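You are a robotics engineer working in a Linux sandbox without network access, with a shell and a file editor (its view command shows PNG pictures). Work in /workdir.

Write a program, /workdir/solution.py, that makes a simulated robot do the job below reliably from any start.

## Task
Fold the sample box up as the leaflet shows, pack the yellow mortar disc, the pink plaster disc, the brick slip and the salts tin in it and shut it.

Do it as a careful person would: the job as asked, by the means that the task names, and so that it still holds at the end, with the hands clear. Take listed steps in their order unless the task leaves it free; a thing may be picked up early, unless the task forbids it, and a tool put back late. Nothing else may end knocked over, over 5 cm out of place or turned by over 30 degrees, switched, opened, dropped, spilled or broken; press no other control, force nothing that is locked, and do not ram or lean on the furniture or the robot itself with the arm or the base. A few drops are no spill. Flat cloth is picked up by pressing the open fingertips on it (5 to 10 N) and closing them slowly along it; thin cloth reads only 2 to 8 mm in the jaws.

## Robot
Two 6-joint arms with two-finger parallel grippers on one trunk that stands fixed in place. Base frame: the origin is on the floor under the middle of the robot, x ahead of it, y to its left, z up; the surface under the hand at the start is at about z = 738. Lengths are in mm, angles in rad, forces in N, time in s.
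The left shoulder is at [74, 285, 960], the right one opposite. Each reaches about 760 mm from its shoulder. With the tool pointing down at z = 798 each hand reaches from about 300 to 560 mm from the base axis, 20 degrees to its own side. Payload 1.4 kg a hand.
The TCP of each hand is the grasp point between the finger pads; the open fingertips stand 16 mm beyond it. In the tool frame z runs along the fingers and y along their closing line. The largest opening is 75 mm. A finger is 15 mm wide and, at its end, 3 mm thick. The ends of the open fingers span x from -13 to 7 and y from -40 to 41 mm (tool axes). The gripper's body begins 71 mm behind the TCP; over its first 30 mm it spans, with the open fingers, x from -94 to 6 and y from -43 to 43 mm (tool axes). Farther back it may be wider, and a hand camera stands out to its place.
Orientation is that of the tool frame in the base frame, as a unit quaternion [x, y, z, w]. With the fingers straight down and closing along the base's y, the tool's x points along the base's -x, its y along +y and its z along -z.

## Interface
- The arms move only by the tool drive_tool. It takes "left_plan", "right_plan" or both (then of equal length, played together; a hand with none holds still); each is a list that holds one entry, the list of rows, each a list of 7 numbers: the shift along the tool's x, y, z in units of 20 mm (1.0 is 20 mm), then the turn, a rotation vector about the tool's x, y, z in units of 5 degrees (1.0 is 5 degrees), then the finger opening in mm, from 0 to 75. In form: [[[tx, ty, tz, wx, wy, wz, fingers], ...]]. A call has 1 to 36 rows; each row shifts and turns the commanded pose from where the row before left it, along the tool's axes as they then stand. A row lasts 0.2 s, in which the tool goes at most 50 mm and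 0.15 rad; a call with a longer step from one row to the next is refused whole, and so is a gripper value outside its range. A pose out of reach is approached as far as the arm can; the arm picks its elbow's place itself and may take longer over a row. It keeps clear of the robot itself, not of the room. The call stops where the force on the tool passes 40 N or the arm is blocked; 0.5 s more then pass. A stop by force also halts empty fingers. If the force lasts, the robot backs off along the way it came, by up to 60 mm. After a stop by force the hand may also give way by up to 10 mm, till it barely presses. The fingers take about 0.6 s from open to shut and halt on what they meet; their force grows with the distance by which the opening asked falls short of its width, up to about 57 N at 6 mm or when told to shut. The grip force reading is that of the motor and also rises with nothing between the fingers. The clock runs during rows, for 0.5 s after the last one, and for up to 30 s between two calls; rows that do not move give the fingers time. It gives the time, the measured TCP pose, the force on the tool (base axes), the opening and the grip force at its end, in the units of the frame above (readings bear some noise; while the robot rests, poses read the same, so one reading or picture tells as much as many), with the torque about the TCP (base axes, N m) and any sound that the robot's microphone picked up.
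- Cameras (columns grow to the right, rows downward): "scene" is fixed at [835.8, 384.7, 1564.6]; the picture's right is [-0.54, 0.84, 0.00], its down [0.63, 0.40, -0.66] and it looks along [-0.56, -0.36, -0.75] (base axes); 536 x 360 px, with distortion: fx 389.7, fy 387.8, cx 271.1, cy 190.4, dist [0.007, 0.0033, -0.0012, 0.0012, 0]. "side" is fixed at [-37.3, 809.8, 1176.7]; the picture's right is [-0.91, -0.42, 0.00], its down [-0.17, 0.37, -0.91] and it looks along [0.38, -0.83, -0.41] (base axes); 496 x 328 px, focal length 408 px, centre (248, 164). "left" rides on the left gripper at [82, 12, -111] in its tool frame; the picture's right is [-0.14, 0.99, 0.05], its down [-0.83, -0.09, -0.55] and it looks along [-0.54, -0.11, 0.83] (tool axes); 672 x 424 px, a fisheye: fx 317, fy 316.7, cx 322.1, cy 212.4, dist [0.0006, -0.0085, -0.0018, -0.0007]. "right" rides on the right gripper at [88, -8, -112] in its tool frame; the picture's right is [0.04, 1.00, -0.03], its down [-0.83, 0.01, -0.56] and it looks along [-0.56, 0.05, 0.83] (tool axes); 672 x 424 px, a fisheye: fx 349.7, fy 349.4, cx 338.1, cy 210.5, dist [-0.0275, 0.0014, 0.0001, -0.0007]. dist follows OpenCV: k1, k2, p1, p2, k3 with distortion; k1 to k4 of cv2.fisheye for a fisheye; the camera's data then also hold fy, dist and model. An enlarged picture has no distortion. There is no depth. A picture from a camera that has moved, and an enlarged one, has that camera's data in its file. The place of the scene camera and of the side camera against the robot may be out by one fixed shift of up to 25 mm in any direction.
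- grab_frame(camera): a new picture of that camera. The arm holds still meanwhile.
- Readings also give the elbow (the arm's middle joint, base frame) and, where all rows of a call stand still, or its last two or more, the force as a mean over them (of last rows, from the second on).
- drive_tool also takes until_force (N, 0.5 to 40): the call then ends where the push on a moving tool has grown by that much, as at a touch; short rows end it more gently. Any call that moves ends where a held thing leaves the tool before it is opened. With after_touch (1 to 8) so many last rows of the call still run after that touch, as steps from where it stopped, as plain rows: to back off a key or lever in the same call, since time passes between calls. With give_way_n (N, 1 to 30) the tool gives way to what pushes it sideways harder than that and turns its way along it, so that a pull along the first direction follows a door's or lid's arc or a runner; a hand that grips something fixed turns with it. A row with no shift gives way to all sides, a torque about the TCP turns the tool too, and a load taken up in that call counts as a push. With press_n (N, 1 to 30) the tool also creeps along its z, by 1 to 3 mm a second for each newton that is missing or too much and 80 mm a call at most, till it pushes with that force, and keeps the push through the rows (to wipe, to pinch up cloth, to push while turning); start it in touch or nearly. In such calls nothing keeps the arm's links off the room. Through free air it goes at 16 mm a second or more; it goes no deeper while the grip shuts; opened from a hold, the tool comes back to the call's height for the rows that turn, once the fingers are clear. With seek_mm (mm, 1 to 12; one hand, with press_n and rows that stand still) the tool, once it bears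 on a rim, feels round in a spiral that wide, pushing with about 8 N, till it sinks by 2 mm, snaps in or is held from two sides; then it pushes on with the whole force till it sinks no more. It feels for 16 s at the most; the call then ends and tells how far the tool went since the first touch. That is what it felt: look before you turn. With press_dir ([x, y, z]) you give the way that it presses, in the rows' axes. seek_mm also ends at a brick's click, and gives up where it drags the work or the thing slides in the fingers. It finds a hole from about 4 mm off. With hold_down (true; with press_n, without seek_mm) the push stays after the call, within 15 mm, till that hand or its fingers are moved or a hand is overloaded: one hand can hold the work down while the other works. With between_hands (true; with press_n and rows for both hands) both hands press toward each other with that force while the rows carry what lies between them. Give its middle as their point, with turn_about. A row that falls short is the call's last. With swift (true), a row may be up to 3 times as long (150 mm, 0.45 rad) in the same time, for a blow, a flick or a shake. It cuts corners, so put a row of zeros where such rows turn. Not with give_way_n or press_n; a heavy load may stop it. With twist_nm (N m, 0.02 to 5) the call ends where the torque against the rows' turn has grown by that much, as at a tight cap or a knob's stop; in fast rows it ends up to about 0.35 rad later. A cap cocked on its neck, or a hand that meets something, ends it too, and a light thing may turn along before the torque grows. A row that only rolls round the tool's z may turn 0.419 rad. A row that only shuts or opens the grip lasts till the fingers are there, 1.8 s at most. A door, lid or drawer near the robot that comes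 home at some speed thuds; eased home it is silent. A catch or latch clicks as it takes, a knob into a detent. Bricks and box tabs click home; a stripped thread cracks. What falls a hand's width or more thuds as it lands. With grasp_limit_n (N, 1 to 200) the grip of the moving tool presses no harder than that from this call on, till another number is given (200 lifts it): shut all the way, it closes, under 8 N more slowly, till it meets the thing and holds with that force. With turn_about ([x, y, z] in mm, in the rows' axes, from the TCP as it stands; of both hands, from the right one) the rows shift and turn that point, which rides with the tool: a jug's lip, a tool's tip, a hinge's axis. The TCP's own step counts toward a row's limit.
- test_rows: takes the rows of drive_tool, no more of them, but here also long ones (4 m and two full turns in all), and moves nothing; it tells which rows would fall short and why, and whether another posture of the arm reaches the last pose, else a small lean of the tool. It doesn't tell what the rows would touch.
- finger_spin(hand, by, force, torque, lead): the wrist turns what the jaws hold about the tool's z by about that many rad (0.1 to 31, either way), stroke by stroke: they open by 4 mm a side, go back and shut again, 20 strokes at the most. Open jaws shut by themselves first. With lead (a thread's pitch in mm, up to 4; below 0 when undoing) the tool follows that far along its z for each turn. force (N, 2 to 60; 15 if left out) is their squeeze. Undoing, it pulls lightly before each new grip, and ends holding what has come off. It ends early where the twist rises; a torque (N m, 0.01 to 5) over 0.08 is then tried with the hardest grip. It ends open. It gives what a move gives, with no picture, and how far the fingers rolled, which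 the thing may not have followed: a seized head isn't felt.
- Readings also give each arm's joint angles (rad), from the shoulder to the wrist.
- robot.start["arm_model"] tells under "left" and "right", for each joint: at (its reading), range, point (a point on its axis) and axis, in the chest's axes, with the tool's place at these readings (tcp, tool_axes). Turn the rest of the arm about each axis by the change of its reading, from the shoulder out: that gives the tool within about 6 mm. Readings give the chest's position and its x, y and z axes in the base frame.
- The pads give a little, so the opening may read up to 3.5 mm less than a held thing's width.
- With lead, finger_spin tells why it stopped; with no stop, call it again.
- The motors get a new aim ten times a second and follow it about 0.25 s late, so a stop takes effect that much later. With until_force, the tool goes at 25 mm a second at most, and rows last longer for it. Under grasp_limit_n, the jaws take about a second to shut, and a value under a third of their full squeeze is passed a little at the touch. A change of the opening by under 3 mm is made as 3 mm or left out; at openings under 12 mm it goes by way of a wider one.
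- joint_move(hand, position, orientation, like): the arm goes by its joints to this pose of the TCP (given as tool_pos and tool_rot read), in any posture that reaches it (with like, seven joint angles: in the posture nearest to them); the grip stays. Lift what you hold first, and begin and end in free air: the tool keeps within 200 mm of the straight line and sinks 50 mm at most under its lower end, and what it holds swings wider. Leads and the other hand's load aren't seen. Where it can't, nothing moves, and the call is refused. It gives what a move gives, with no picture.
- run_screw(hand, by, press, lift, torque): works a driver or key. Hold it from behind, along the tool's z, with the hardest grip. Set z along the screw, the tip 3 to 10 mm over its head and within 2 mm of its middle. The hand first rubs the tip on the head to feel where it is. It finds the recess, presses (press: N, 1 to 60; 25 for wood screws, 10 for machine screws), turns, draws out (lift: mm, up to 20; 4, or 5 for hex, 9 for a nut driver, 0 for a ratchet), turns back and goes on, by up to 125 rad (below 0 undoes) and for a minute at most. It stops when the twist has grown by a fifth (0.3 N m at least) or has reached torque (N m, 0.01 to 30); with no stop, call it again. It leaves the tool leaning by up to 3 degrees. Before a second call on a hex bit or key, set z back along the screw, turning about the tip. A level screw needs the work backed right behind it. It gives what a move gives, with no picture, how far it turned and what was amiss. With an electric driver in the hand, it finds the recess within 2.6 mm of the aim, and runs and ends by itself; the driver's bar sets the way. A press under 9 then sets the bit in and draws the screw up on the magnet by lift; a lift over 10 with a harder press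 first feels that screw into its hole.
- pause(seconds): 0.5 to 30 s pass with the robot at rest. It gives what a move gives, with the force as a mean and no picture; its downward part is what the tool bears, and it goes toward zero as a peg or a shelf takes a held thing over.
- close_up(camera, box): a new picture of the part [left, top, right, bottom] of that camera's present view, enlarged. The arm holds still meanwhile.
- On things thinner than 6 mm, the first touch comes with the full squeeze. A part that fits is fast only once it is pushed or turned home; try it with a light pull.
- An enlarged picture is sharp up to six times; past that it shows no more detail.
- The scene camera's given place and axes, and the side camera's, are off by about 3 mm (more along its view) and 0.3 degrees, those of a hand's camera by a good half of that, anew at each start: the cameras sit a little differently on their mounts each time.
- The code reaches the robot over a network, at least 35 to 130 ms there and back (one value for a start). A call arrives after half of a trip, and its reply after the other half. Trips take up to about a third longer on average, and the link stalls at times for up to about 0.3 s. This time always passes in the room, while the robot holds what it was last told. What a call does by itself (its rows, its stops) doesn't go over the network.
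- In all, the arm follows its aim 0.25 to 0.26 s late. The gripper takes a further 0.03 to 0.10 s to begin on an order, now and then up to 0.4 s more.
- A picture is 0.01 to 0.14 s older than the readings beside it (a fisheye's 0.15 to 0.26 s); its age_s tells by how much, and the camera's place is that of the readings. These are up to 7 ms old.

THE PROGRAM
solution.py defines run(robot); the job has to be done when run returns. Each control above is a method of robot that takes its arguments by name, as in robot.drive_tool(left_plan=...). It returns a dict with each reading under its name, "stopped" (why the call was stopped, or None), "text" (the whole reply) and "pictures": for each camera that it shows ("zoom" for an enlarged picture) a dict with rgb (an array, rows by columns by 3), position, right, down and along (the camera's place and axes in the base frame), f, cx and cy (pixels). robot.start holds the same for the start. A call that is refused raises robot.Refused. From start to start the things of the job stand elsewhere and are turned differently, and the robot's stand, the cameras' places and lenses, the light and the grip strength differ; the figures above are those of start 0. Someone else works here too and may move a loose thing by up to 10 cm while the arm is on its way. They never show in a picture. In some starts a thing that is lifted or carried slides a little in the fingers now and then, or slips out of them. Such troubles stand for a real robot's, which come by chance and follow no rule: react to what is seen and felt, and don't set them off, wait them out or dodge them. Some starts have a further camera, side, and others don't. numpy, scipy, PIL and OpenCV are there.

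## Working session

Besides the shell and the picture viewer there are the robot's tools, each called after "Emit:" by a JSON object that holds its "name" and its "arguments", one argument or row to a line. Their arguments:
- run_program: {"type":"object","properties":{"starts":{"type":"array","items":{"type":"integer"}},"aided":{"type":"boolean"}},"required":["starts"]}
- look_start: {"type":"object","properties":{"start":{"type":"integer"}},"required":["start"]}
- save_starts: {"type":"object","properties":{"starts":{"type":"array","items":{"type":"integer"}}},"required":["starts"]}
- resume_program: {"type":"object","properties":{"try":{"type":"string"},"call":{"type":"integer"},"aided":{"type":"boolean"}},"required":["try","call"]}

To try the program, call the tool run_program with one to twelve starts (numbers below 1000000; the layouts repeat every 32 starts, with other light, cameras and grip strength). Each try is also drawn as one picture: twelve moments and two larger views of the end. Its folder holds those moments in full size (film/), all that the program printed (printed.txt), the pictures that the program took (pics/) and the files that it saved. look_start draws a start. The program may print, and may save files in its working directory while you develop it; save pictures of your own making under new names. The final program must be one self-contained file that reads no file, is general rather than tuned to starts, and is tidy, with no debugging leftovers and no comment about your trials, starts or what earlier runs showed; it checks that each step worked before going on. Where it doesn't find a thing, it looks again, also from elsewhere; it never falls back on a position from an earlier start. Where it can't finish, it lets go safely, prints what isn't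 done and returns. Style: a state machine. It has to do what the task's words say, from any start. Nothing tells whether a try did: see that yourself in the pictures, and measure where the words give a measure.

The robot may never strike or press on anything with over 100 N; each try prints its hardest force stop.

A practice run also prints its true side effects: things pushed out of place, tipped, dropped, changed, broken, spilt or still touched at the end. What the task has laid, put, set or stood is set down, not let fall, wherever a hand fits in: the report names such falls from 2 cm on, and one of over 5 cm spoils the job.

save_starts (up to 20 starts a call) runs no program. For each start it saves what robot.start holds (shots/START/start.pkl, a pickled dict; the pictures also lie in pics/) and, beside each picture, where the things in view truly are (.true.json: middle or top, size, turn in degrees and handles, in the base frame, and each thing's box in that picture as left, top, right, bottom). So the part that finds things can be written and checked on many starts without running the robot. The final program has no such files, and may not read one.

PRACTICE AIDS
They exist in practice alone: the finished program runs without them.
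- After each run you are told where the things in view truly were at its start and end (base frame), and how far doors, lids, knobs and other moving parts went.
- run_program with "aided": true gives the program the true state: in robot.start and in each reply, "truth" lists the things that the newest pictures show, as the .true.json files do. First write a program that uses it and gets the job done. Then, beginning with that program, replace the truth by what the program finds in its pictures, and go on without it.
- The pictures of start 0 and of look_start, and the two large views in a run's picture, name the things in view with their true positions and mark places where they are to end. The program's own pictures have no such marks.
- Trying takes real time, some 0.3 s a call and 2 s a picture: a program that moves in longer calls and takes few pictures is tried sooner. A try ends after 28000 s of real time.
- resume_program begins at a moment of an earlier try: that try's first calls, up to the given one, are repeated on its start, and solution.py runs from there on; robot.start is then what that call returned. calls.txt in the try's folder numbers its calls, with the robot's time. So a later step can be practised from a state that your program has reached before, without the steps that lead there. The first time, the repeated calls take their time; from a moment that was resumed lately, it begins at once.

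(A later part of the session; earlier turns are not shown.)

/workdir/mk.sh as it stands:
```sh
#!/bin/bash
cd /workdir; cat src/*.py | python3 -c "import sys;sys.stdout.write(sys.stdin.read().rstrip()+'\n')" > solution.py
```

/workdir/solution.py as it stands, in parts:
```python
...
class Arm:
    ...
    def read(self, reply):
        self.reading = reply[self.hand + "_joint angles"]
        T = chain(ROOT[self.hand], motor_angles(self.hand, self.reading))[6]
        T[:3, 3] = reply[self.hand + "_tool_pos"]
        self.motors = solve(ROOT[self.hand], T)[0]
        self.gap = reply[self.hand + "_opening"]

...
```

Emit:
{"name": "run_program", "arguments": {
  "starts": [47,106,124,121],
  "aided": true
}}

```text
start 47: the program ran to its end; ended at 1266 s after 623 calls; force stops 0; side effects: none; picture: runs/093_start47/film.png
truly, at the start (base frame, mm): sample box middle [444.0, 236.0, 744.0], turned 7.0 degrees; yellow mortar disc middle [481.0, -39.0, 752.0], turned -170.0 degrees; sample box inside top [444.0, 238.0, 745.0], turned 7.0 degrees; pink plaster disc middle [340.0, -127.0, 752.0], turned -56.0 degrees; brick slip middle [403.0, -27.0, 751.0], turned 17.0 degrees; salts tin middle [240.0, -91.0, 752.0], turned 172.0 degrees; sample box left side middle [329.0, 222.0, 744.0], turned to 0.0 degrees (shut 90.0, open 0.0); sample box left front ear middle [344.0, 99.0, 744.0], turned to -0.0 degrees (shut 90.0, open 0.0); sample box left back ear middle [314.0, 344.0, 744.0], turned to 0.0 degrees (shut 90.0, open 0.0); sample box front wall middle [459.0, 113.0, 744.0], turned to -0.0 degrees (shut 90.0, open 0.0); sample box wall top middle [463.0, 85.0, 744.0], turned to -0.0 degrees (shut 90.0, open 0.0); sample box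 inner wall middle [466.0, 58.0, 744.0], turned to 0.0 degrees (shut 90.0, open 0.0); sample box back wall middle [430.0, 359.0, 744.0], turned to -0.0 degrees (shut 90.0, open 0.0); sample box right side middle [560.0, 250.0, 744.0], turned to 0.0 degrees (shut 90.0, open 0.0); sample box right front ear middle [575.0, 127.0, 744.0], turned to -0.0 degrees (shut 90.0, open 0.0); sample box left lid wing middle [310.0, 467.0, 744.0], turned to 0.0 degrees (shut 90.0, open 0.0)
truly, at the end (base frame, mm): sample box middle [492.0, -63.0, 744.0], turned 6.0 degrees; yellow mortar disc middle [436.0, -10.0, 755.0], turned -147.0 degrees; pink plaster disc middle [451.0, -120.0, 755.0], turned -50.0 degrees; brick slip middle [536.0, -104.0, 754.0], turned -84.0 degrees; salts tin middle [526.0, 2.0, 755.0], turned 150.0 degrees; sample box wall top middle [503.0, -158.0, 794.0], turned to 80.7 degrees (shut 90.0, open 0.0); sample box front wall middle [503.0, -162.0, 769.0], turned to 89.5 degrees (shut 90.0, open 0.0); sample box left side middle [402.0, -73.0, 769.0], turned to 90.5 degrees (shut 90.0, open 0.0); sample box inner wall middle [503.0, -155.0, 770.0], turned to 98.4 degrees (shut 90.0, open 0.0); sample box left lid wing middle [407.0, -68.0, 771.0], turned to 95.6 degrees (shut 90.0, open 0.0); sample box lid flap middle [502.0, -150.0, 766.0], turned to 85.3 degrees (shut 90.0, open 0.0); sample box left back ear middle [418.0, 26.0, 768.0], turned to 89.5 degrees (shut 90.0, open 0.0); sample box lid middle [491.0, -56.0, 790.0], turned to 94.4 degrees (shut 90.0, open 0.0); sample box back wall middle [481.0, 37.0, 769.0], turned to 87.6 degrees (shut 90.0, open 0.0); sample box right back ear middle [545.0, 40.0, 768.0], turned to 89.5 degrees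 (shut 90.0, open 0.0); sample box right lid wing middle [576.0, -49.0, 771.0], turned to 96.1 degrees (shut 90.0, open 0.0)
truly, parts that move: sample box left side turns from 90 (shut) to 0 (open) degrees: 0 at the start, 0 to 152.8 on the way, 90.5 at the end; sample box left front ear turns from 90 (shut) to 0 (open) degrees: -0 at the start, -53 to 172 on the way, 89.6 at the end; sample box left back ear turns from 90 (shut) to 0 (open) degrees: 0 at the start, -45.5 to 172 on the way, 89.5 at the end; sample box front wall turns from 90 (shut) to 0 (open) degrees: -0 at the start, -0.1 to 90.9 on the way, 89.5 at the end; sample box wall top turns from 90 (shut) to 0 (open) degrees: -0 at the start, -0.8 to 98.2 on the way, 80.7 at the end; sample box inner wall turns from 90 (shut) to 0 (open) degrees: 0 at the start, 0 to 110.1 on the way, 98.4 at the end; sample box back wall turns from 90 (shut) to 0 (open) degrees: -0 at the start, -0.2 to 90.7 on the way, 87.6 at the end; sample box right side turns from 90 (shut) to 0 (open) degrees: 0 at the start, 0 to 160.7 on the way, 90.8 at the end
623 done real=1444 {'packing': 5}

start 106: the program ran to its end; ended at 1372 s after 688 calls; force stops 0; side effects: none; picture: runs/093_start106/film.png
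truly, at the start (base frame, mm): sample box middle [485.0, 269.0, 747.0], turned 15.0 degrees; yellow mortar disc middle [704.0, 51.0, 754.0], turned -86.0 degrees; sample box inside top [485.0, 271.0, 748.0], turned 15.0 degrees; pink plaster disc middle [478.0, -128.0, 754.0], turned 21.0 degrees; brick slip middle [542.0, 0.0, 755.0], turned 13.0 degrees; salts tin middle [417.0, 14.0, 755.0], turned 43.0 degrees; sample box left side middle [371.0, 239.0, 747.0], turned to 0.0 degrees (shut 90.0, open 0.0); sample box left back ear middle [341.0, 353.0, 747.0], turned to 0.0 degrees (shut 90.0, open 0.0); sample box left front ear middle [400.0, 126.0, 747.0], turned to -0.0 degrees (shut 90.0, open 0.0); sample box back wall middle [456.0, 383.0, 747.0], turned to -0.0 degrees (shut 90.0, open 0.0); sample box front wall middle [515.0, 155.0, 747.0], turned to -0.0 degrees (shut 90.0, open 0.0); sample box wall top middle [522.0, 126.0, 747.0], turned to -0.0 degrees (shut 90.0, open 0.0); sample box left lid wing middle [322.0, 469.0, 747.0], turned to 0.0 degrees (shut 90.0, open 0.0); sample box inner wall middle [529.0, 99.0, 747.0], turned to -0.0 degrees (shut 90.0, open 0.0); sample box lid middle [427.0, 493.0, 747.0], turned to 0.0 degrees (shut 90.0, open 0.0); sample box right side middle [600.0, 299.0, 747.0], turned to 0.0 degrees (shut 90.0, open 0.0)
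truly, at the end (base frame, mm): sample box middle [453.0, 15.0, 747.0], turned -1.0 degrees; yellow mortar disc middle [418.0, -16.0, 757.0], turned -133.0 degrees; sample box inside top [453.0, 17.0, 748.0], turned -1.0 degrees; pink plaster disc middle [410.0, 64.0, 757.0], turned 67.0 degrees; brick slip middle [495.0, 65.0, 758.0], turned 88.0 degrees; salts tin middle [497.0, -30.0, 758.0], turned 42.0 degrees; sample box left back ear middle [390.0, 105.0, 772.0], turned to 89.5 degrees (shut 90.0, open 0.0); sample box back wall middle [454.0, 108.0, 773.0], turned to 87.7 degrees (shut 90.0, open 0.0); sample box wall top middle [452.0, -74.0, 799.0], turned to 80.5 degrees (shut 90.0, open 0.0); sample box front wall middle [452.0, -77.0, 773.0], turned to 89.5 degrees (shut 90.0, open 0.0); sample box inner wall middle [452.0, -70.0, 774.0], turned to 98.6 degrees (shut 90.0, open 0.0); sample box lid flap middle [452.0, -66.0, 770.0], turned to 85.3 degrees (shut 90.0, open 0.0); sample box left lid wing middle [367.0, 21.0, 775.0], turned to 95.1 degrees (shut 90.0, open 0.0); sample box left side middle [360.0, 16.0, 773.0], turned to 90.2 degrees (shut 90.0, open 0.0); sample box right back ear middle [518.0, 103.0, 772.0], turned to 89.5 degrees (shut 90.0, open 0.0); sample box lid middle [453.0, 22.0, 795.0], turned to 94.5 degrees (shut 90.0, open 0.0)
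truly, parts that move: sample box left side turns from 90 (shut) to 0 (open) degrees: 0 at the start, 0 to 151.9 on the way, 90.2 at the end; sample box left back ear turns from 90 (shut) to 0 (open) degrees: 0 at the start, -42.2 to 172 on the way, 89.5 at the end; sample box left front ear turns from 90 (shut) to 0 (open) degrees: -0 at the start, -49.5 to 172 on the way, 89.6 at the end; sample box back wall turns from 90 (shut) to 0 (open) degrees: -0 at the start, -0.2 to 90.6 on the way, 87.7 at the end; sample box front wall turns from 90 (shut) to 0 (open) degrees: -0 at the start, -0.1 to 90.7 on the way, 89.5 at the end; sample box wall top turns from 90 (shut) to 0 (open) degrees: -0 at the start, -1.4 to 97.9 on the way, 80.5 at the end; sample box left lid wing turns from 90 (shut) to 0 (open) degrees: 0 at the start, 0 to 160.4 on the way, 95.1 at the end; sample box inner wall turns from 90 (shut) to 0 (open) degrees: -0 at the start, -0 to 110.4 on the way, 98.6 at the end
688 done real=1512 {'cing the box': 2, 'packing': 6}

start 124: the program ran to its end; ended at 1237 s after 646 calls; force stops 0; side effects: none; picture: runs/093_start124/film.png
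truly, at the start (base frame, mm): sample box middle [427.0, 260.0, 748.0], turned 33.0 degrees; yellow mortar disc middle [389.0, -39.0, 756.0], turned 70.0 degrees; sample box inside top [426.0, 261.0, 750.0], turned 33.0 degrees; pink plaster disc middle [522.0, -31.0, 756.0], turned 54.0 degrees; brick slip middle [563.0, -130.0, 757.0], turned 18.0 degrees; salts tin middle [640.0, 63.0, 757.0], turned 131.0 degrees; sample box left side middle [329.0, 195.0, 748.0], turned to 0.0 degrees (shut 90.0, open 0.0); sample box left back ear middle [265.0, 293.0, 748.0], turned to 0.0 degrees (shut 90.0, open 0.0); sample box back wall middle [361.0, 360.0, 748.0], turned to -0.0 degrees (shut 90.0, open 0.0); sample box left front ear middle [392.0, 100.0, 748.0], turned to -0.0 degrees (shut 90.0, open 0.0); sample box front wall middle [493.0, 160.0, 748.0], turned to -0.0 degrees (shut 90.0, open 0.0); sample box right side middle [525.0, 324.0, 748.0], turned to -0.0 degrees (shut 90.0, open 0.0); sample box left lid wing middle [207.0, 400.0, 748.0], turned to 0.0 degrees (shut 90.0, open 0.0); sample box right back ear middle [460.0, 421.0, 748.0], turned to 0.0 degrees (shut 90.0, open 0.0); sample box lid middle [298.0, 456.0, 748.0], turned to 0.0 degrees (shut 90.0, open 0.0); sample box wall top middle [510.0, 133.0, 748.0], turned to -0.0 degrees (shut 90.0, open 0.0)
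truly, at the end (base frame, mm): sample box middle [445.0, -37.0, 748.0], turned 0.0 degrees; yellow mortar disc middle [475.0, -78.0, 759.0], turned 100.0 degrees; sample box inside top [445.0, -35.0, 750.0], turned 0.0 degrees; pink plaster disc middle [403.0, 12.0, 759.0], turned 54.0 degrees; brick slip middle [480.0, 5.0, 760.0], turned 90.0 degrees; salts tin middle [409.0, -78.0, 760.0], turned 55.0 degrees; sample box wall top middle [445.0, -124.0, 807.0], turned to 80.4 degrees (shut 90.0, open 0.0); sample box front wall middle [445.0, -128.0, 778.0], turned to 89.6 degrees (shut 90.0, open 0.0); sample box inner wall middle [445.0, -120.0, 779.0], turned to 98.8 degrees (shut 90.0, open 0.0); sample box lid flap middle [445.0, -116.0, 775.0], turned to 86.1 degrees (shut 90.0, open 0.0); sample box left back ear middle [387.0, 50.0, 778.0], turned to 90.7 degrees (shut 90.0, open 0.0); sample box left side middle [357.0, -37.0, 778.0], turned to 89.6 degrees (shut 90.0, open 0.0); sample box left lid wing middle [367.0, -33.0, 781.0], turned to 102.2 degrees (shut 90.0, open 0.0); sample box back wall middle [445.0, 54.0, 778.0], turned to 88.4 degrees (shut 90.0, open 0.0); sample box lid middle [445.0, -30.0, 803.0], turned to 93.8 degrees (shut 90.0, open 0.0); sample box right back ear middle [503.0, 50.0, 777.0], turned to 90.3 degrees (shut 90.0, open 0.0)
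truly, parts that move: sample box left side turns from 90 (shut) to 0 (open) degrees: 0 at the start, 0 to 161.5 on the way, 89.6 at the end; sample box left back ear turns from 90 (shut) to 0 (open) degrees: 0 at the start, -78.9 to 172 on the way, 90.7 at the end; sample box back wall turns from 90 (shut) to 0 (open) degrees: -0 at the start, -0.1 to 90.6 on the way, 88.4 at the end; sample box left front ear turns from 90 (shut) to 0 (open) degrees: -0 at the start, -78.9 to 172 on the way, 89.6 at the end; sample box front wall turns from 90 (shut) to 0 (open) degrees: -0 at the start, -0.1 to 90.6 on the way, 89.6 at the end; sample box right side turns from 90 (shut) to 0 (open) degrees: -0 at the start, -0 to 160.8 on the way, 90.8 at the end; sample box left lid wing turns from 90 (shut) to 0 (open) degrees: 0 at the start, 0 to 172 on the way, 102.2 at the end; sample box right back ear turns from 90 (shut) to 0 (open) degrees: 0 at the start, -77.7 to 169.9 on the way, 90.3 at the end
646 done real=1391 {'cing the box': 2, 'packing': 5}

start 121: the program ran to its end; ended at 1291 s after 590 calls; force stops 0; side effects: none; picture: runs/093_start121/film.png
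truly, at the start (base frame, mm): sample box middle [493.0, 114.0, 745.0], turned -33.0 degrees; yellow mortar disc middle [385.0, -244.0, 752.0], turned 76.0 degrees; sample box inside top [494.0, 115.0, 746.0], turned -33.0 degrees; pink plaster disc middle [290.0, -237.0, 752.0], turned 74.0 degrees; brick slip middle [324.0, -145.0, 752.0], turned -55.0 degrees; salts tin middle [400.0, -139.0, 753.0], turned 64.0 degrees; sample box left front ear middle [333.0, 83.0, 745.0], turned to -0.0 degrees (shut 90.0, open 0.0); sample box inner wall middle [392.0, -39.0, 745.0], turned to -0.0 degrees (shut 90.0, open 0.0); sample box wall top middle [409.0, -12.0, 745.0], turned to -0.0 degrees (shut 90.0, open 0.0); sample box left side middle [396.0, 178.0, 745.0], turned to 0.0 degrees (shut 90.0, open 0.0); sample box front wall middle [427.0, 14.0, 745.0], turned to -0.0 degrees (shut 90.0, open 0.0); sample box right front ear middle [527.0, -45.0, 745.0], turned to -0.0 degrees (shut 90.0, open 0.0); sample box left back ear middle [460.0, 275.0, 745.0], turned to 0.0 degrees (shut 90.0, open 0.0); sample box right side middle [590.0, 50.0, 745.0], turned to -0.0 degrees (shut 90.0, open 0.0); sample box back wall middle [559.0, 213.0, 745.0], turned to -0.0 degrees (shut 90.0, open 0.0)
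truly, at the end (base frame, mm): sample box middle [453.0, -123.0, 745.0], turned 1.0 degrees; pink plaster disc middle [418.0, -163.0, 755.0], turned 74.0 degrees; brick slip middle [486.0, -156.0, 755.0], turned -89.0 degrees; salts tin middle [488.0, -67.0, 756.0], turned 49.0 degrees; sample box wall top middle [455.0, -211.0, 803.0], turned to 79.5 degrees (shut 90.0, open 0.0); sample box front wall middle [455.0, -214.0, 774.0], turned to 89.6 degrees (shut 90.0, open 0.0); sample box inner wall middle [455.0, -207.0, 775.0], turned to 99.7 degrees (shut 90.0, open 0.0); sample box left side middle [366.0, -125.0, 774.0], turned to 90.7 degrees (shut 90.0, open 0.0); sample box lid flap middle [455.0, -202.0, 772.0], turned to 85.7 degrees (shut 90.0, open 0.0); sample box left lid wing middle [375.0, -121.0, 777.0], turned to 100.9 degrees (shut 90.0, open 0.0); sample box lid middle [453.0, -117.0, 799.0], turned to 94.1 degrees (shut 90.0, open 0.0); sample box left back ear middle [394.0, -38.0, 773.0], turned to 90.1 degrees (shut 90.0, open 0.0); sample box right lid wing middle [531.0, -118.0, 777.0], turned to 102.2 degrees (shut 90.0, open 0.0); sample box right side middle [541.0, -122.0, 774.0], turned to 89.6 degrees (shut 90.0, open 0.0); sample box back wall middle [451.0, -32.0, 774.0], turned to 88.1 degrees (shut 90.0, open 0.0); sample box right back ear middle [510.0, -35.0, 774.0], turned to 90.0 degrees (shut 90.0, open 0.0)
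truly, parts that move: sample box left front ear turns from 90 (shut) to 0 (open) degrees: -0 at the start, -78.5 to 159.8 on the way, 89.6 at the end; sample box inner wall turns from 90 (shut) to 0 (open) degrees: -0 at the start, -0 to 111.2 on the way, 99.7 at the end; sample box wall top turns from 90 (shut) to 0 (open) degrees: -0 at the start, -1.4 to 97.5 on the way, 79.5 at the end; sample box left side turns from 90 (shut) to 0 (open) degrees: 0 at the start, 0 to 161.1 on the way, 90.7 at the end; sample box front wall turns from 90 (shut) to 0 (open) degrees: -0 at the start, -0.1 to 90.6 on the way, 89.6 at the end; sample box right front ear turns from 90 (shut) to 0 (open) degrees: -0 at the start, -78.6 to 172 on the way, 89.6 at the end; sample box left back ear turns from 90 (shut) to 0 (open) degrees: 0 at the start, -78.5 to 172 on the way, 90.1 at the end; sample box right side turns from 90 (shut) to 0 (open) degrees: -0 at the start, -0 to 161.1 on the way, 89.6 at the end
590 done real=1525 {'packing': 5}
```

```bash
cd /workdir; grep -h "OVER\|END\|LEANT\|TEXT" runs/093_*/log.txt | cut -c1-220; for r in 47 106; do grep " track .*[fb]e[LR]:" runs/093_start$r/log.txt | cut -c1-120; done; ./mk.sh; python3 -c "import ast;ast.parse(open('solution.py').read())"; wc -l solution.py; grep -n "open(\|pickle\|truth\|start [0-9]\|TODO" solution.py; cp solution.py dev/solution_094.py; cat /tmp/ends.py
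```

```text
28 OVER 49
606 OVER 58
688 END {'beL': 90, 'sideL': 90, 'wingL': 95, 'back': 88, 'feL': 90, 'lid': 94, 'front': 90, 'inner': 99, 'top': 80, 'beR': 90, 'sideR': 91, 'feR': 90, 'wingR': 95, 'flap': 85}
473 OVER 58
476 OVER 60
590 END {'feL': 90, 'sideL': 91, 'top': 80, 'inner': 100, 'front': 90, 'beL': 90, 'feR': 90, 'back': 88, 'sideR': 90, 'wingL': 101, 'lid': 94, 'flap': 86, 'wingR': 102, 'beR': 90}
572 OVER 48
646 END {'beL': 91, 'back': 88, 'sideL': 90, 'wingL': 102, 'lid': 94, 'feL': 90, 'beR': 90, 'sideR': 91, 'wingR': 102, 'front': 90, 'top': 80, 'inner': 99, 'feR': 90, 'flap': 86}
78 OVER 50
623 END {'sideL': 90, 'feL': 90, 'beL': 90, 'front': 90, 'top': 81, 'inner': 98, 'back': 88, 'sideR': 91, 'feR': 90, 'wingL': 96, 'lid': 94, 'beR': 90, 'flap': 85, 'wingR': 96}
161 track [461. 127.] 5 q0.50/429 sideL:90/91 feL:-30/-29 beL:-24/-24 | 
218 track [397.  76.] 13 q0.44/407 sideR:96 feR:-44 beR:-42/-44 | 
234 track [393.  75.] 12 q0.49/405 sideL:92/90 feL:94/96 beL:-20/-24 | 
252 track [398.  70.] 11 q0.45/481 sideR:90 feR:-44 beR:96/96 | 
270 track [399.  72.] 11 q0.44/467 sideR:92 feR:94/96 beR:96/96 | 
302 track [453. 129.] 1 q0.48/478 sideL:90/90 feL:94/96 beL:98/96 | 
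621 track [489. -59.] 6 q0.36/307 back:88/88 lid:94/94 flap:80/85 beL:98/90 | beL=90 beR=90
232 track [449. 233.] 15 q0.53/409 sideR:96 feR:-44 beR:-42 | 
284 track [508. 125.] -3 q0.45/413 sideL:90/90 feL:-26/-26 beL:-24/-22 | 
300 track [506. 125.] -3 q0.49/389 sideL:90/90 feL:94/96 beL:-22/-22 | 
316 track [502. 126.] -2 q0.49/404 sideL:90/90 feL:92/94 beL:96/96 | 
348 track [452.  95.] -2 q0.46/503 sideR:90 feR:-22 beR:96/96 | 
377 track [456.  96.] -1 q0.45/494 sideR:90 feR:96/96 beR:96 | 
2436 solution.py
import cv2,glob,sys,os,numpy as np
I=[]
for d in sorted(glob.glob(f'/workdir/runs/{sys.argv[1]}_start*')):
    R=sorted(glob.glob(d+'/pics/*_right.png'),key=lambda f:int(os.path.basename(f).split('_')[0]))
    for f in (R[-3],R[-1]):
        im=cv2.resize(cv2.imread(f),(384,242),interpolation=cv2.INTER_AREA);cv2.putText(im,d[-3:],(5,20),0,.7,(0,255,255),2);I.append(im)
I+=[I[0]*0]*(-len(I)%4)
cv2.imwrite('/workdir/dev/m.png',np.vstack([np.hstack(I[i:i+4]) for i in range(0,len(I),4)]))
```

Emit:
{"name": "run_program", "arguments": {
  "starts": [224,225,226,227,233,234,235,237,238,240]
}}

```text
start 224: the program ran to its end; ended at 1284 s after 597 calls; force stops 1, the hardest at 40 N; side effects: none; picture: runs/094_start224/film.png
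truly, at the start (base frame, mm): sample box middle [411.0, 42.0, 740.0], turned 15.0 degrees; yellow mortar disc middle [455.0, -254.0, 747.0], turned 60.0 degrees; sample box inside top [411.0, 44.0, 741.0], turned 15.0 degrees; pink plaster disc middle [247.0, -174.0, 747.0], turned -177.0 degrees; brick slip middle [371.0, -262.0, 747.0], turned 89.0 degrees; salts tin middle [307.0, -386.0, 748.0], turned 97.0 degrees; sample box left side middle [290.0, 10.0, 740.0], turned to 0.0 degrees (shut 90.0, open 0.0); sample box left front ear middle [319.0, -101.0, 740.0], turned to -0.0 degrees (shut 90.0, open 0.0); sample box left back ear middle [261.0, 122.0, 740.0], turned to 0.0 degrees (shut 90.0, open 0.0); sample box front wall middle [441.0, -72.0, 740.0], turned to -0.0 degrees (shut 90.0, open 0.0); sample box back wall middle [381.0, 156.0, 740.0], turned to -0.0 degrees (shut 90.0, open 0.0); sample box inner wall middle [457.0, -132.0, 740.0], turned to -0.0 degrees (shut 90.0, open 0.0); sample box wall top middle [449.0, -102.0, 740.0], turned to -0.0 degrees (shut 90.0, open 0.0); sample box left lid wing middle [241.0, 239.0, 740.0], turned to 0.0 degrees (shut 90.0, open 0.0); sample box right side middle [533.0, 74.0, 740.0], turned to 0.0 degrees (shut 90.0, open 0.0); sample box lid middle [353.0, 264.0, 740.0], turned to 0.0 degrees (shut 90.0, open 0.0)
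truly, at the end (base frame, mm): sample box middle [478.0, -35.0, 740.0], turned 9.0 degrees; yellow mortar disc middle [421.0, 6.0, 750.0], turned 84.0 degrees; sample box inside top [478.0, -33.0, 741.0], turned 9.0 degrees; salts tin middle [509.0, 22.0, 751.0], turned 135.0 degrees; sample box wall top middle [491.0, -120.0, 796.0], turned to 80.4 degrees (shut 90.0, open 0.0); sample box left side middle [382.0, -49.0, 768.0], turned to 90.3 degrees (shut 90.0, open 0.0); sample box front wall middle [491.0, -123.0, 768.0], turned to 89.6 degrees (shut 90.0, open 0.0); sample box inner wall middle [490.0, -116.0, 769.0], turned to 98.7 degrees (shut 90.0, open 0.0); sample box left lid wing middle [389.0, -44.0, 771.0], turned to 100.6 degrees (shut 90.0, open 0.0); sample box lid flap middle [489.0, -112.0, 766.0], turned to 85.5 degrees (shut 90.0, open 0.0); sample box back wall middle [464.0, 55.0, 768.0], turned to 87.9 degrees (shut 90.0, open 0.0); sample box lid middle [477.0, -28.0, 792.0], turned to 94.3 degrees (shut 90.0, open 0.0); sample box right front ear middle [557.0, -110.0, 767.0], turned to 89.6 degrees (shut 90.0, open 0.0); sample box right back ear middle [532.0, 60.0, 767.0], turned to 90.0 degrees (shut 90.0, open 0.0); sample box right lid wing middle [566.0, -17.0, 770.0], turned to 97.1 degrees (shut 90.0, open 0.0); leaflet middle [691.0, 144.0, 871.0], turned -79.0 degrees
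truly, parts that move: sample box left side turns from 90 (shut) to 0 (open) degrees: 0 at the start, 0 to 159 on the way, 90.3 at the end; sample box left front ear turns from 90 (shut) to 0 (open) degrees: -0 at the start, -64.9 to 171.9 on the way, 89.6 at the end; sample box left back ear turns from 90 (shut) to 0 (open) degrees: 0 at the start, -72.1 to 157.2 on the way, 89.5 at the end; sample box front wall turns from 90 (shut) to 0 (open) degrees: -0 at the start, -0.1 to 90.6 on the way, 89.6 at the end; sample box back wall turns from 90 (shut) to 0 (open) degrees: -0 at the start, -0.2 to 90.5 on the way, 87.9 at the end; sample box inner wall turns from 90 (shut) to 0 (open) degrees: -0 at the start, -0 to 110.6 on the way, 98.7 at the end; sample box wall top turns from 90 (shut) to 0 (open) degrees: -0 at the start, -0.8 to 97.3 on the way, 80.4 at the end; sample box left lid wing turns from 90 (shut) to 0 (open) degrees: 0 at the start, 0 to 169.5 on the way, 100.6 at the end
While folding the sides: stopped in row 2 (left hand): the force on the tool passed its limit at 40 N (the readings are from after the stop); the commanded pose is now the measured one

start 225: the program ran to its end; ended at 1293 s after 602 calls; force stops 0; side effects: none; picture: runs/094_start225/film.png
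truly, at the start (base frame, mm): sample box middle [336.0, 193.0, 741.0], turned 17.0 degrees; yellow mortar disc middle [358.0, -335.0, 749.0], turned 167.0 degrees; sample box inside top [336.0, 194.0, 743.0], turned 17.0 degrees; pink plaster disc middle [448.0, -155.0, 749.0], turned -20.0 degrees; brick slip middle [455.0, 5.0, 752.0], turned 9.0 degrees; salts tin middle [271.0, -141.0, 750.0], turned -53.0 degrees; sample box left side middle [225.0, 158.0, 742.0], turned to -0.0 degrees (shut 90.0, open 0.0); sample box front wall middle [372.0, 76.0, 741.0], turned to -0.0 degrees (shut 90.0, open 0.0); sample box left front ear middle [260.0, 46.0, 742.0], turned to -0.0 degrees (shut 90.0, open 0.0); sample box inner wall middle [390.0, 18.0, 741.0], turned to -0.0 degrees (shut 90.0, open 0.0); sample box wall top middle [381.0, 47.0, 741.0], turned to -0.0 degrees (shut 90.0, open 0.0); sample box back wall middle [300.0, 309.0, 741.0], turned to 0.0 degrees (shut 90.0, open 0.0); sample box right side middle [447.0, 227.0, 741.0], turned to 0.0 degrees (shut 90.0, open 0.0); sample box left back ear middle [190.0, 273.0, 742.0], turned to -0.0 degrees (shut 90.0, open 0.0); sample box right front ear middle [482.0, 114.0, 741.0], turned to 0.0 degrees (shut 90.0, open 0.0); sample box right back ear middle [412.0, 341.0, 741.0], turned to 0.0 degrees (shut 90.0, open 0.0)
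truly, at the end (base frame, mm): sample box middle [459.0, -148.0, 741.0], turned 9.0 degrees; sample box inside top [459.0, -146.0, 743.0], turned 9.0 degrees; pink plaster disc middle [503.0, -183.0, 752.0], turned 4.0 degrees; brick slip middle [487.0, -100.0, 752.0], turned -81.0 degrees; sample box left front ear middle [414.0, -247.0, 769.0], turned to 89.6 degrees (shut 90.0, open 0.0); sample box left side middle [372.0, -162.0, 769.0], turned to 89.6 degrees (shut 90.0, open 0.0); sample box wall top middle [474.0, -237.0, 797.0], turned to 81.2 degrees (shut 90.0, open 0.0); sample box left lid wing middle [380.0, -157.0, 772.0], turned to 101.1 degrees (shut 90.0, open 0.0); sample box inner wall middle [473.0, -234.0, 770.0], turned to 98.0 degrees (shut 90.0, open 0.0); sample box front wall middle [475.0, -241.0, 769.0], turned to 89.6 degrees (shut 90.0, open 0.0); sample box lid flap middle [473.0, -229.0, 767.0], turned to 85.6 degrees (shut 90.0, open 0.0); sample box lid middle [458.0, -141.0, 793.0], turned to 94.2 degrees (shut 90.0, open 0.0); sample box left back ear middle [386.0, -68.0, 769.0], turned to 89.9 degrees (shut 90.0, open 0.0); sample box right front ear middle [534.0, -228.0, 768.0], turned to 89.6 degrees (shut 90.0, open 0.0); sample box back wall middle [444.0, -54.0, 769.0], turned to 87.9 degrees (shut 90.0, open 0.0); sample box right lid wing middle [537.0, -131.0, 772.0], turned to 102.6 degrees (shut 90.0, open 0.0)
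truly, parts that move: sample box left side turns from 90 (shut) to 0 (open) degrees: -0 at the start, -0 to 152.2 on the way, 89.6 at the end; sample box front wall turns from 90 (shut) to 0 (open) degrees: -0 at the start, -0.1 to 90.5 on the way, 89.6 at the end; sample box left front ear turns from 90 (shut) to 0 (open) degrees: -0 at the start, -42.4 to 172 on the way, 89.6 at the end; sample box inner wall turns from 90 (shut) to 0 (open) degrees: -0 at the start, -0 to 110.9 on the way, 98 at the end; sample box wall top turns from 90 (shut) to 0 (open) degrees: -0 at the start, -0.1 to 98.1 on the way, 81.2 at the end; sample box back wall turns from 90 (shut) to 0 (open) degrees: 0 at the start, -0.3 to 90.4 on the way, 87.9 at the end; sample box right side turns from 90 (shut) to 0 (open) degrees: 0 at the start, 0 to 161.3 on the way, 91.3 at the end; sample box left back ear turns from 90 (shut) to 0 (open) degrees: -0 at the start, -49.7 to 170.7 on the way, 89.9 at the end

start 226: the program ran to its end; ended at 1312 s after 596 calls; force stops 1, the hardest at 40 N; side effects: none; picture: runs/094_start226/film.png
truly, at the start (base frame, mm): sample box middle [398.0, 148.0, 740.0], turned -1.0 degrees; yellow mortar disc middle [419.0, -169.0, 747.0], turned 104.0 degrees; sample box inside top [398.0, 149.0, 741.0], turned -1.0 degrees; pink plaster disc middle [603.0, -43.0, 747.0], turned 130.0 degrees; brick slip middle [482.0, -92.0, 747.0], turned -38.0 degrees; salts tin middle [546.0, -139.0, 748.0], turned -129.0 degrees; sample box left side middle [280.0, 149.0, 740.0], turned to 0.0 degrees (shut 90.0, open 0.0); sample box left front ear middle [279.0, 29.0, 740.0], turned to -0.0 degrees (shut 90.0, open 0.0);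 sample box front wall middle [397.0, 26.0, 740.0], turned to -0.0 degrees (shut 90.0, open 0.0); sample box inner wall middle [397.0, -31.0, 740.0], turned to -0.0 degrees (shut 90.0, open 0.0); sample box wall top middle [397.0, -3.0, 740.0], turned to -0.0 degrees (shut 90.0, open 0.0); sample box left back ear middle [281.0, 270.0, 740.0], turned to 0.0 degrees (shut 90.0, open 0.0); sample box back wall middle [400.0, 269.0, 740.0], turned to -0.0 degrees (shut 90.0, open 0.0); sample box right side middle [517.0, 147.0, 740.0], turned to 0.0 degrees (shut 90.0, open 0.0); sample box right front ear middle [516.0, 26.0, 740.0], turned to -0.0 degrees (shut 90.0, open 0.0); sample box right back ear middle [518.0, 267.0, 740.0], turned to 0.0 degrees (shut 90.0, open 0.0)
truly, at the end (base frame, mm): sample box middle [449.0, -133.0, 740.0], turned -2.0 degrees; yellow mortar disc middle [488.0, -178.0, 750.0], turned 87.0 degrees; pink plaster disc middle [405.0, -76.0, 750.0], turned -156.0 degrees; brick slip middle [492.0, -83.0, 750.0], turned 88.0 degrees; salts tin middle [403.0, -179.0, 751.0], turned 171.0 degrees; sample box left front ear middle [382.0, -223.0, 765.0], turned to 89.6 degrees (shut 90.0, open 0.0); sample box wall top middle [446.0, -225.0, 792.0], turned to 80.3 degrees (shut 90.0, open 0.0); sample box front wall middle [446.0, -229.0, 766.0], turned to 89.5 degrees (shut 90.0, open 0.0); sample box inner wall middle [446.0, -222.0, 767.0], turned to 98.9 degrees (shut 90.0, open 0.0); sample box lid flap middle [447.0, -217.0, 763.0], turned to 85.4 degrees (shut 90.0, open 0.0); sample box left side middle [357.0, -130.0, 766.0], turned to 90.4 degrees (shut 90.0, open 0.0); sample box left lid wing middle [364.0, -126.0, 768.0],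 turned to 98.3 degrees (shut 90.0, open 0.0); sample box lid middle [450.0, -126.0, 788.0], turned to 94.4 degrees (shut 90.0, open 0.0); sample box right front ear middle [510.0, -227.0, 765.0], turned to 89.6 degrees (shut 90.0, open 0.0); sample box left back ear middle [389.0, -39.0, 765.0], turned to 89.5 degrees (shut 90.0, open 0.0); sample box right lid wing middle [536.0, -132.0, 768.0], turned to 94.9 degrees (shut 90.0, open 0.0)
truly, parts that move: sample box left side turns from 90 (shut) to 0 (open) degrees: 0 at the start, 0 to 159.1 on the way, 90.4 at the end; sample box left front ear turns from 90 (shut) to 0 (open) degrees: -0 at the start, -73.1 to 172 on the way, 89.6 at the end; sample box front wall turns from 90 (shut) to 0 (open) degrees: -0 at the start, -0.1 to 90.7 on the way, 89.5 at the end; sample box inner wall turns from 90 (shut) to 0 (open) degrees: -0 at the start, -0 to 110.9 on the way, 98.9 at the end; sample box wall top turns from 90 (shut) to 0 (open) degrees: -0 at the start, -0.1 to 97.9 on the way, 80.3 at the end; sample box left back ear turns from 90 (shut) to 0 (open) degrees: 0 at the start, -68.6 to 172 on the way, 89.5 at the end; sample box back wall turns from 90 (shut) to 0 (open) degrees: -0 at the start, -0.2 to 89.2 on the way, 87.7 at the end; sample box right side turns from 90 (shut) to 0 (open) degrees: 0 at the start, 0 to 160.7 on the way, 91.4 at the end
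While folding the sides: stopped in row 2 (right hand): the force on the tool passed its limit at 40 N (the readings are from after the stop); the commanded pose is now the measured one

start 227: the program ran to its end; ended at 1587 s after 766 calls; force stops 1, the hardest at 40 N; side effects: none; picture: runs/094_start227/film.png
truly, at the start (base frame, mm): sample box middle [276.0, 236.0, 734.0], turned 19.0 degrees; yellow mortar disc middle [409.0, -129.0, 742.0], turned 162.0 degrees; sample box inside top [276.0, 237.0, 736.0], turned 19.0 degrees; pink plaster disc middle [308.0, -147.0, 742.0], turned -144.0 degrees; brick slip middle [426.0, 38.0, 743.0], turned -173.0 degrees; salts tin middle [481.0, -83.0, 742.0], turned 80.0 degrees; sample box right side middle [395.0, 276.0, 734.0], turned to 0.0 degrees (shut 90.0, open 0.0); sample box front wall middle [315.0, 121.0, 734.0], turned to -0.0 degrees (shut 90.0, open 0.0); sample box inner wall middle [333.0, 68.0, 734.0], turned to 0.0 degrees (shut 90.0, open 0.0); sample box right front ear middle [434.0, 159.0, 734.0], turned to -0.0 degrees (shut 90.0, open 0.0); sample box back wall middle [238.0, 351.0, 734.0], turned to -0.0 degrees (shut 90.0, open 0.0); sample box wall top middle [324.0, 94.0, 734.0], turned to -0.0 degrees (shut 90.0, open 0.0); sample box right back ear middle [356.0, 390.0, 734.0], turned to 0.0 degrees (shut 90.0, open 0.0); sample box left side middle [158.0, 196.0, 734.0], turned to 0.0 degrees (shut 90.0, open 0.0); sample box left front ear middle [197.0, 79.0, 734.0], turned to -0.0 degrees (shut 90.0, open 0.0); sample box left back ear middle [119.0, 310.0, 734.0], turned to 0.0 degrees (shut 90.0, open 0.0)
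truly, at the end (base frame, mm): sample box middle [436.0, -58.0, 734.0], turned 8.0 degrees; yellow mortar disc middle [491.0, -98.0, 745.0], turned 164.0 degrees; sample box inside top [435.0, -56.0, 736.0], turned 8.0 degrees; pink plaster disc middle [374.0, -14.0, 745.0], turned -138.0 degrees; brick slip middle [475.0, 3.0, 746.0], turned 100.0 degrees; salts tin middle [391.0, -116.0, 745.0], turned -2.0 degrees; sample box left front ear middle [380.0, -160.0, 759.0], turned to 89.6 degrees (shut 90.0, open 0.0); sample box wall top middle [449.0, -150.0, 784.0], turned to 80.7 degrees (shut 90.0, open 0.0); sample box front wall middle [450.0, -153.0, 759.0], turned to 89.5 degrees (shut 90.0, open 0.0); sample box inner wall middle [449.0, -146.0, 760.0], turned to 98.4 degrees (shut 90.0, open 0.0); sample box lid flap middle [448.0, -142.0, 757.0], turned to 85.3 degrees (shut 90.0, open 0.0); sample box left side middle [337.0, -72.0, 759.0], turned to 90.7 degrees (shut 90.0, open 0.0); sample box left lid wing middle [343.0, -67.0, 761.0], turned to 98.5 degrees (shut 90.0, open 0.0); sample box lid middle [435.0, -51.0, 780.0], turned to 94.5 degrees (shut 90.0, open 0.0); sample box right front ear middle [518.0, -140.0, 759.0], turned to 89.6 degrees (shut 90.0, open 0.0); sample box left back ear middle [351.0, 24.0, 759.0], turned to 89.5 degrees (shut 90.0, open 0.0)
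truly, parts that move: sample box right side turns from 90 (shut) to 0 (open) degrees: 0 at the start, 0 to 160.7 on the way, 90.7 at the end; sample box front wall turns from 90 (shut) to 0 (open) degrees: -0 at the start, -0.1 to 90.7 on the way, 89.5 at the end; sample box inner wall turns from 90 (shut) to 0 (open) degrees: 0 at the start, 0 to 110.7 on the way, 98.4 at the end; sample box right front ear turns from 90 (shut) to 0 (open) degrees: -0 at the start, -78.2 to 171.8 on the way, 89.6 at the end; sample box back wall turns from 90 (shut) to 0 (open) degrees: -0 at the start, -0.6 to 90.7 on the way, 87.6 at the end; sample box wall top turns from 90 (shut) to 0 (open) degrees: -0 at the start, -0.3 to 98.2 on the way, 80.7 at the end; sample box right back ear turns from 90 (shut) to 0 (open) degrees: 0 at the start, -78 to 172 on the way, 89.5 at the end; sample box left side turns from 90 (shut) to 0 (open) degrees: 0 at the start, 0 to 158.3 on the way, 90.7 at the end
While folding the wings: stopped in row 5 (left hand): the force on the tool passed its limit at 40 N (the readings are from after the stop); the commanded pose is now the measured one
While folding the wings: the finger lost the panel
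While packing the samples: stopped in row 7 (right hand): the held thing left the tool; the commanded pose is now the measured one

start 233: the program ran to its end; ended at 1255 s after 569 calls; force stops 0; side effects: none; picture: runs/094_start233/film.png
truly, at the start (base frame, mm): sample box middle [485.0, -46.0, 750.0], turned 9.0 degrees; yellow mortar disc middle [432.0, -298.0, 758.0], turned -17.0 degrees; sample box inside top [485.0, -45.0, 752.0], turned 9.0 degrees; pink plaster disc middle [287.0, -111.0, 758.0], turned 149.0 degrees; brick slip middle [341.0, -335.0, 759.0], turned 45.0 degrees; salts tin middle [347.0, -221.0, 758.0], turned 52.0 degrees; sample box left back ear middle [349.0, 47.0, 750.0], turned to 0.0 degrees (shut 90.0, open 0.0); sample box left side middle [366.0, -64.0, 750.0], turned to 0.0 degrees (shut 90.0, open 0.0); sample box left front ear middle [383.0, -175.0, 750.0], turned to -0.0 degrees (shut 90.0, open 0.0); sample box left lid wing middle [343.0, 159.0, 750.0], turned to 0.0 degrees (shut 90.0, open 0.0); sample box inner wall middle [511.0, -215.0, 750.0], turned to -0.0 degrees (shut 90.0, open 0.0); sample box wall top middle [506.0, -187.0, 750.0], turned to -0.0 degrees (shut 90.0, open 0.0); sample box back wall middle [468.0, 65.0, 750.0], turned to -0.0 degrees (shut 90.0, open 0.0); sample box front wall middle [502.0, -158.0, 750.0], turned to -0.0 degrees (shut 90.0, open 0.0); sample box lid middle [452.0, 172.0, 750.0], turned to 0.0 degrees (shut 90.0, open 0.0); sample box lid flap middle [437.0, 273.0, 750.0], turned to 0.0 degrees (shut 90.0, open 0.0)
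truly, at the end (base frame, mm): sample box middle [459.0, -99.0, 750.0], turned -1.0 degrees; yellow mortar disc middle [497.0, -132.0, 761.0], turned 13.0 degrees; sample box inside top [459.0, -97.0, 752.0], turned -1.0 degrees; sample box left front ear middle [392.0, -181.0, 777.0], turned to 89.6 degrees (shut 90.0, open 0.0); sample box wall top middle [458.0, -182.0, 803.0], turned to 80.8 degrees (shut 90.0, open 0.0); sample box front wall middle [458.0, -185.0, 777.0], turned to 89.5 degrees (shut 90.0, open 0.0); sample box inner wall middle [458.0, -178.0, 778.0], turned to 98.3 degrees (shut 90.0, open 0.0); sample box lid flap middle [458.0, -174.0, 774.0], turned to 85.3 degrees (shut 90.0, open 0.0); sample box left side middle [364.0, -97.0, 777.0], turned to 89.7 degrees (shut 90.0, open 0.0); sample box left lid wing middle [371.0, -93.0, 779.0], turned to 95.8 degrees (shut 90.0, open 0.0); sample box lid middle [459.0, -92.0, 799.0], turned to 94.5 degrees (shut 90.0, open 0.0); sample box right front ear middle [523.0, -183.0, 776.0], turned to 89.6 degrees (shut 90.0, open 0.0); sample box left back ear middle [394.0, -15.0, 777.0], turned to 90.0 degrees (shut 90.0, open 0.0); sample box right lid wing middle [544.0, -95.0, 779.0], turned to 102.4 degrees (shut 90.0, open 0.0); sample box right side middle [552.0, -100.0, 777.0], turned to 91.4 degrees (shut 90.0, open 0.0); sample box back wall middle [460.0, -11.0, 777.0], turned to 87.8 degrees (shut 90.0, open 0.0)
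truly, parts that move: sample box left back ear turns from 90 (shut) to 0 (open) degrees: 0 at the start, -71.6 to 172 on the way, 90 at the end; sample box left side turns from 90 (shut) to 0 (open) degrees: 0 at the start, 0 to 158.7 on the way, 89.7 at the end; sample box left front ear turns from 90 (shut) to 0 (open) degrees: -0 at the start, -66.3 to 172 on the way, 89.6 at the end; sample box left lid wing turns from 90 (shut) to 0 (open) degrees: 0 at the start, 0 to 161.3 on the way, 95.8 at the end; sample box inner wall turns from 90 (shut) to 0 (open) degrees: -0 at the start, -0 to 110.7 on the way, 98.3 at the end; sample box wall top turns from 90 (shut) to 0 (open) degrees: -0 at the start, -1.2 to 98.1 on the way, 80.8 at the end; sample box back wall turns from 90 (shut) to 0 (open) degrees: -0 at the start, -0.2 to 90.6 on the way, 87.8 at the end; sample box front wall turns from 90 (shut) to 0 (open) degrees: -0 at the start, -0.1 to 90.7 on the way, 89.5 at the end

start 234: the program ran to its end; ended at 1416 s after 707 calls; force stops 1, the hardest at 40 N; side effects: none; picture: runs/094_start234/film.png
truly, at the start (base frame, mm): sample box middle [485.0, 269.0, 747.0], turned 14.0 degrees; yellow mortar disc middle [704.0, 51.0, 754.0], turned -86.0 degrees; sample box inside top [485.0, 270.0, 748.0], turned 14.0 degrees; pink plaster disc middle [478.0, -128.0, 754.0], turned 21.0 degrees; brick slip middle [542.0, 0.0, 755.0], turned 13.0 degrees; salts tin middle [417.0, 14.0, 755.0], turned 43.0 degrees; sample box left side middle [371.0, 239.0, 747.0], turned to 0.0 degrees (shut 90.0, open 0.0); sample box left back ear middle [341.0, 353.0, 747.0], turned to 0.0 degrees (shut 90.0, open 0.0); sample box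 left front ear middle [400.0, 126.0, 747.0], turned to -0.0 degrees (shut 90.0, open 0.0); sample box back wall middle [456.0, 383.0, 747.0], turned to -0.0 degrees (shut 90.0, open 0.0); sample box front wall middle [515.0, 154.0, 747.0], turned to -0.0 degrees (shut 90.0, open 0.0); sample box wall top middle [522.0, 126.0, 747.0], turned to -0.0 degrees (shut 90.0, open 0.0); sample box left lid wing middle [322.0, 469.0, 747.0], turned to 0.0 degrees (shut 90.0, open 0.0); sample box inner wall middle [529.0, 99.0, 747.0], turned to -0.0 degrees (shut 90.0, open 0.0); sample box lid middle [428.0, 492.0, 747.0], turned to 0.0 degrees (shut 90.0, open 0.0); sample box right side middle [600.0, 298.0, 747.0], turned to 0.0 degrees (shut 90.0, open 0.0)
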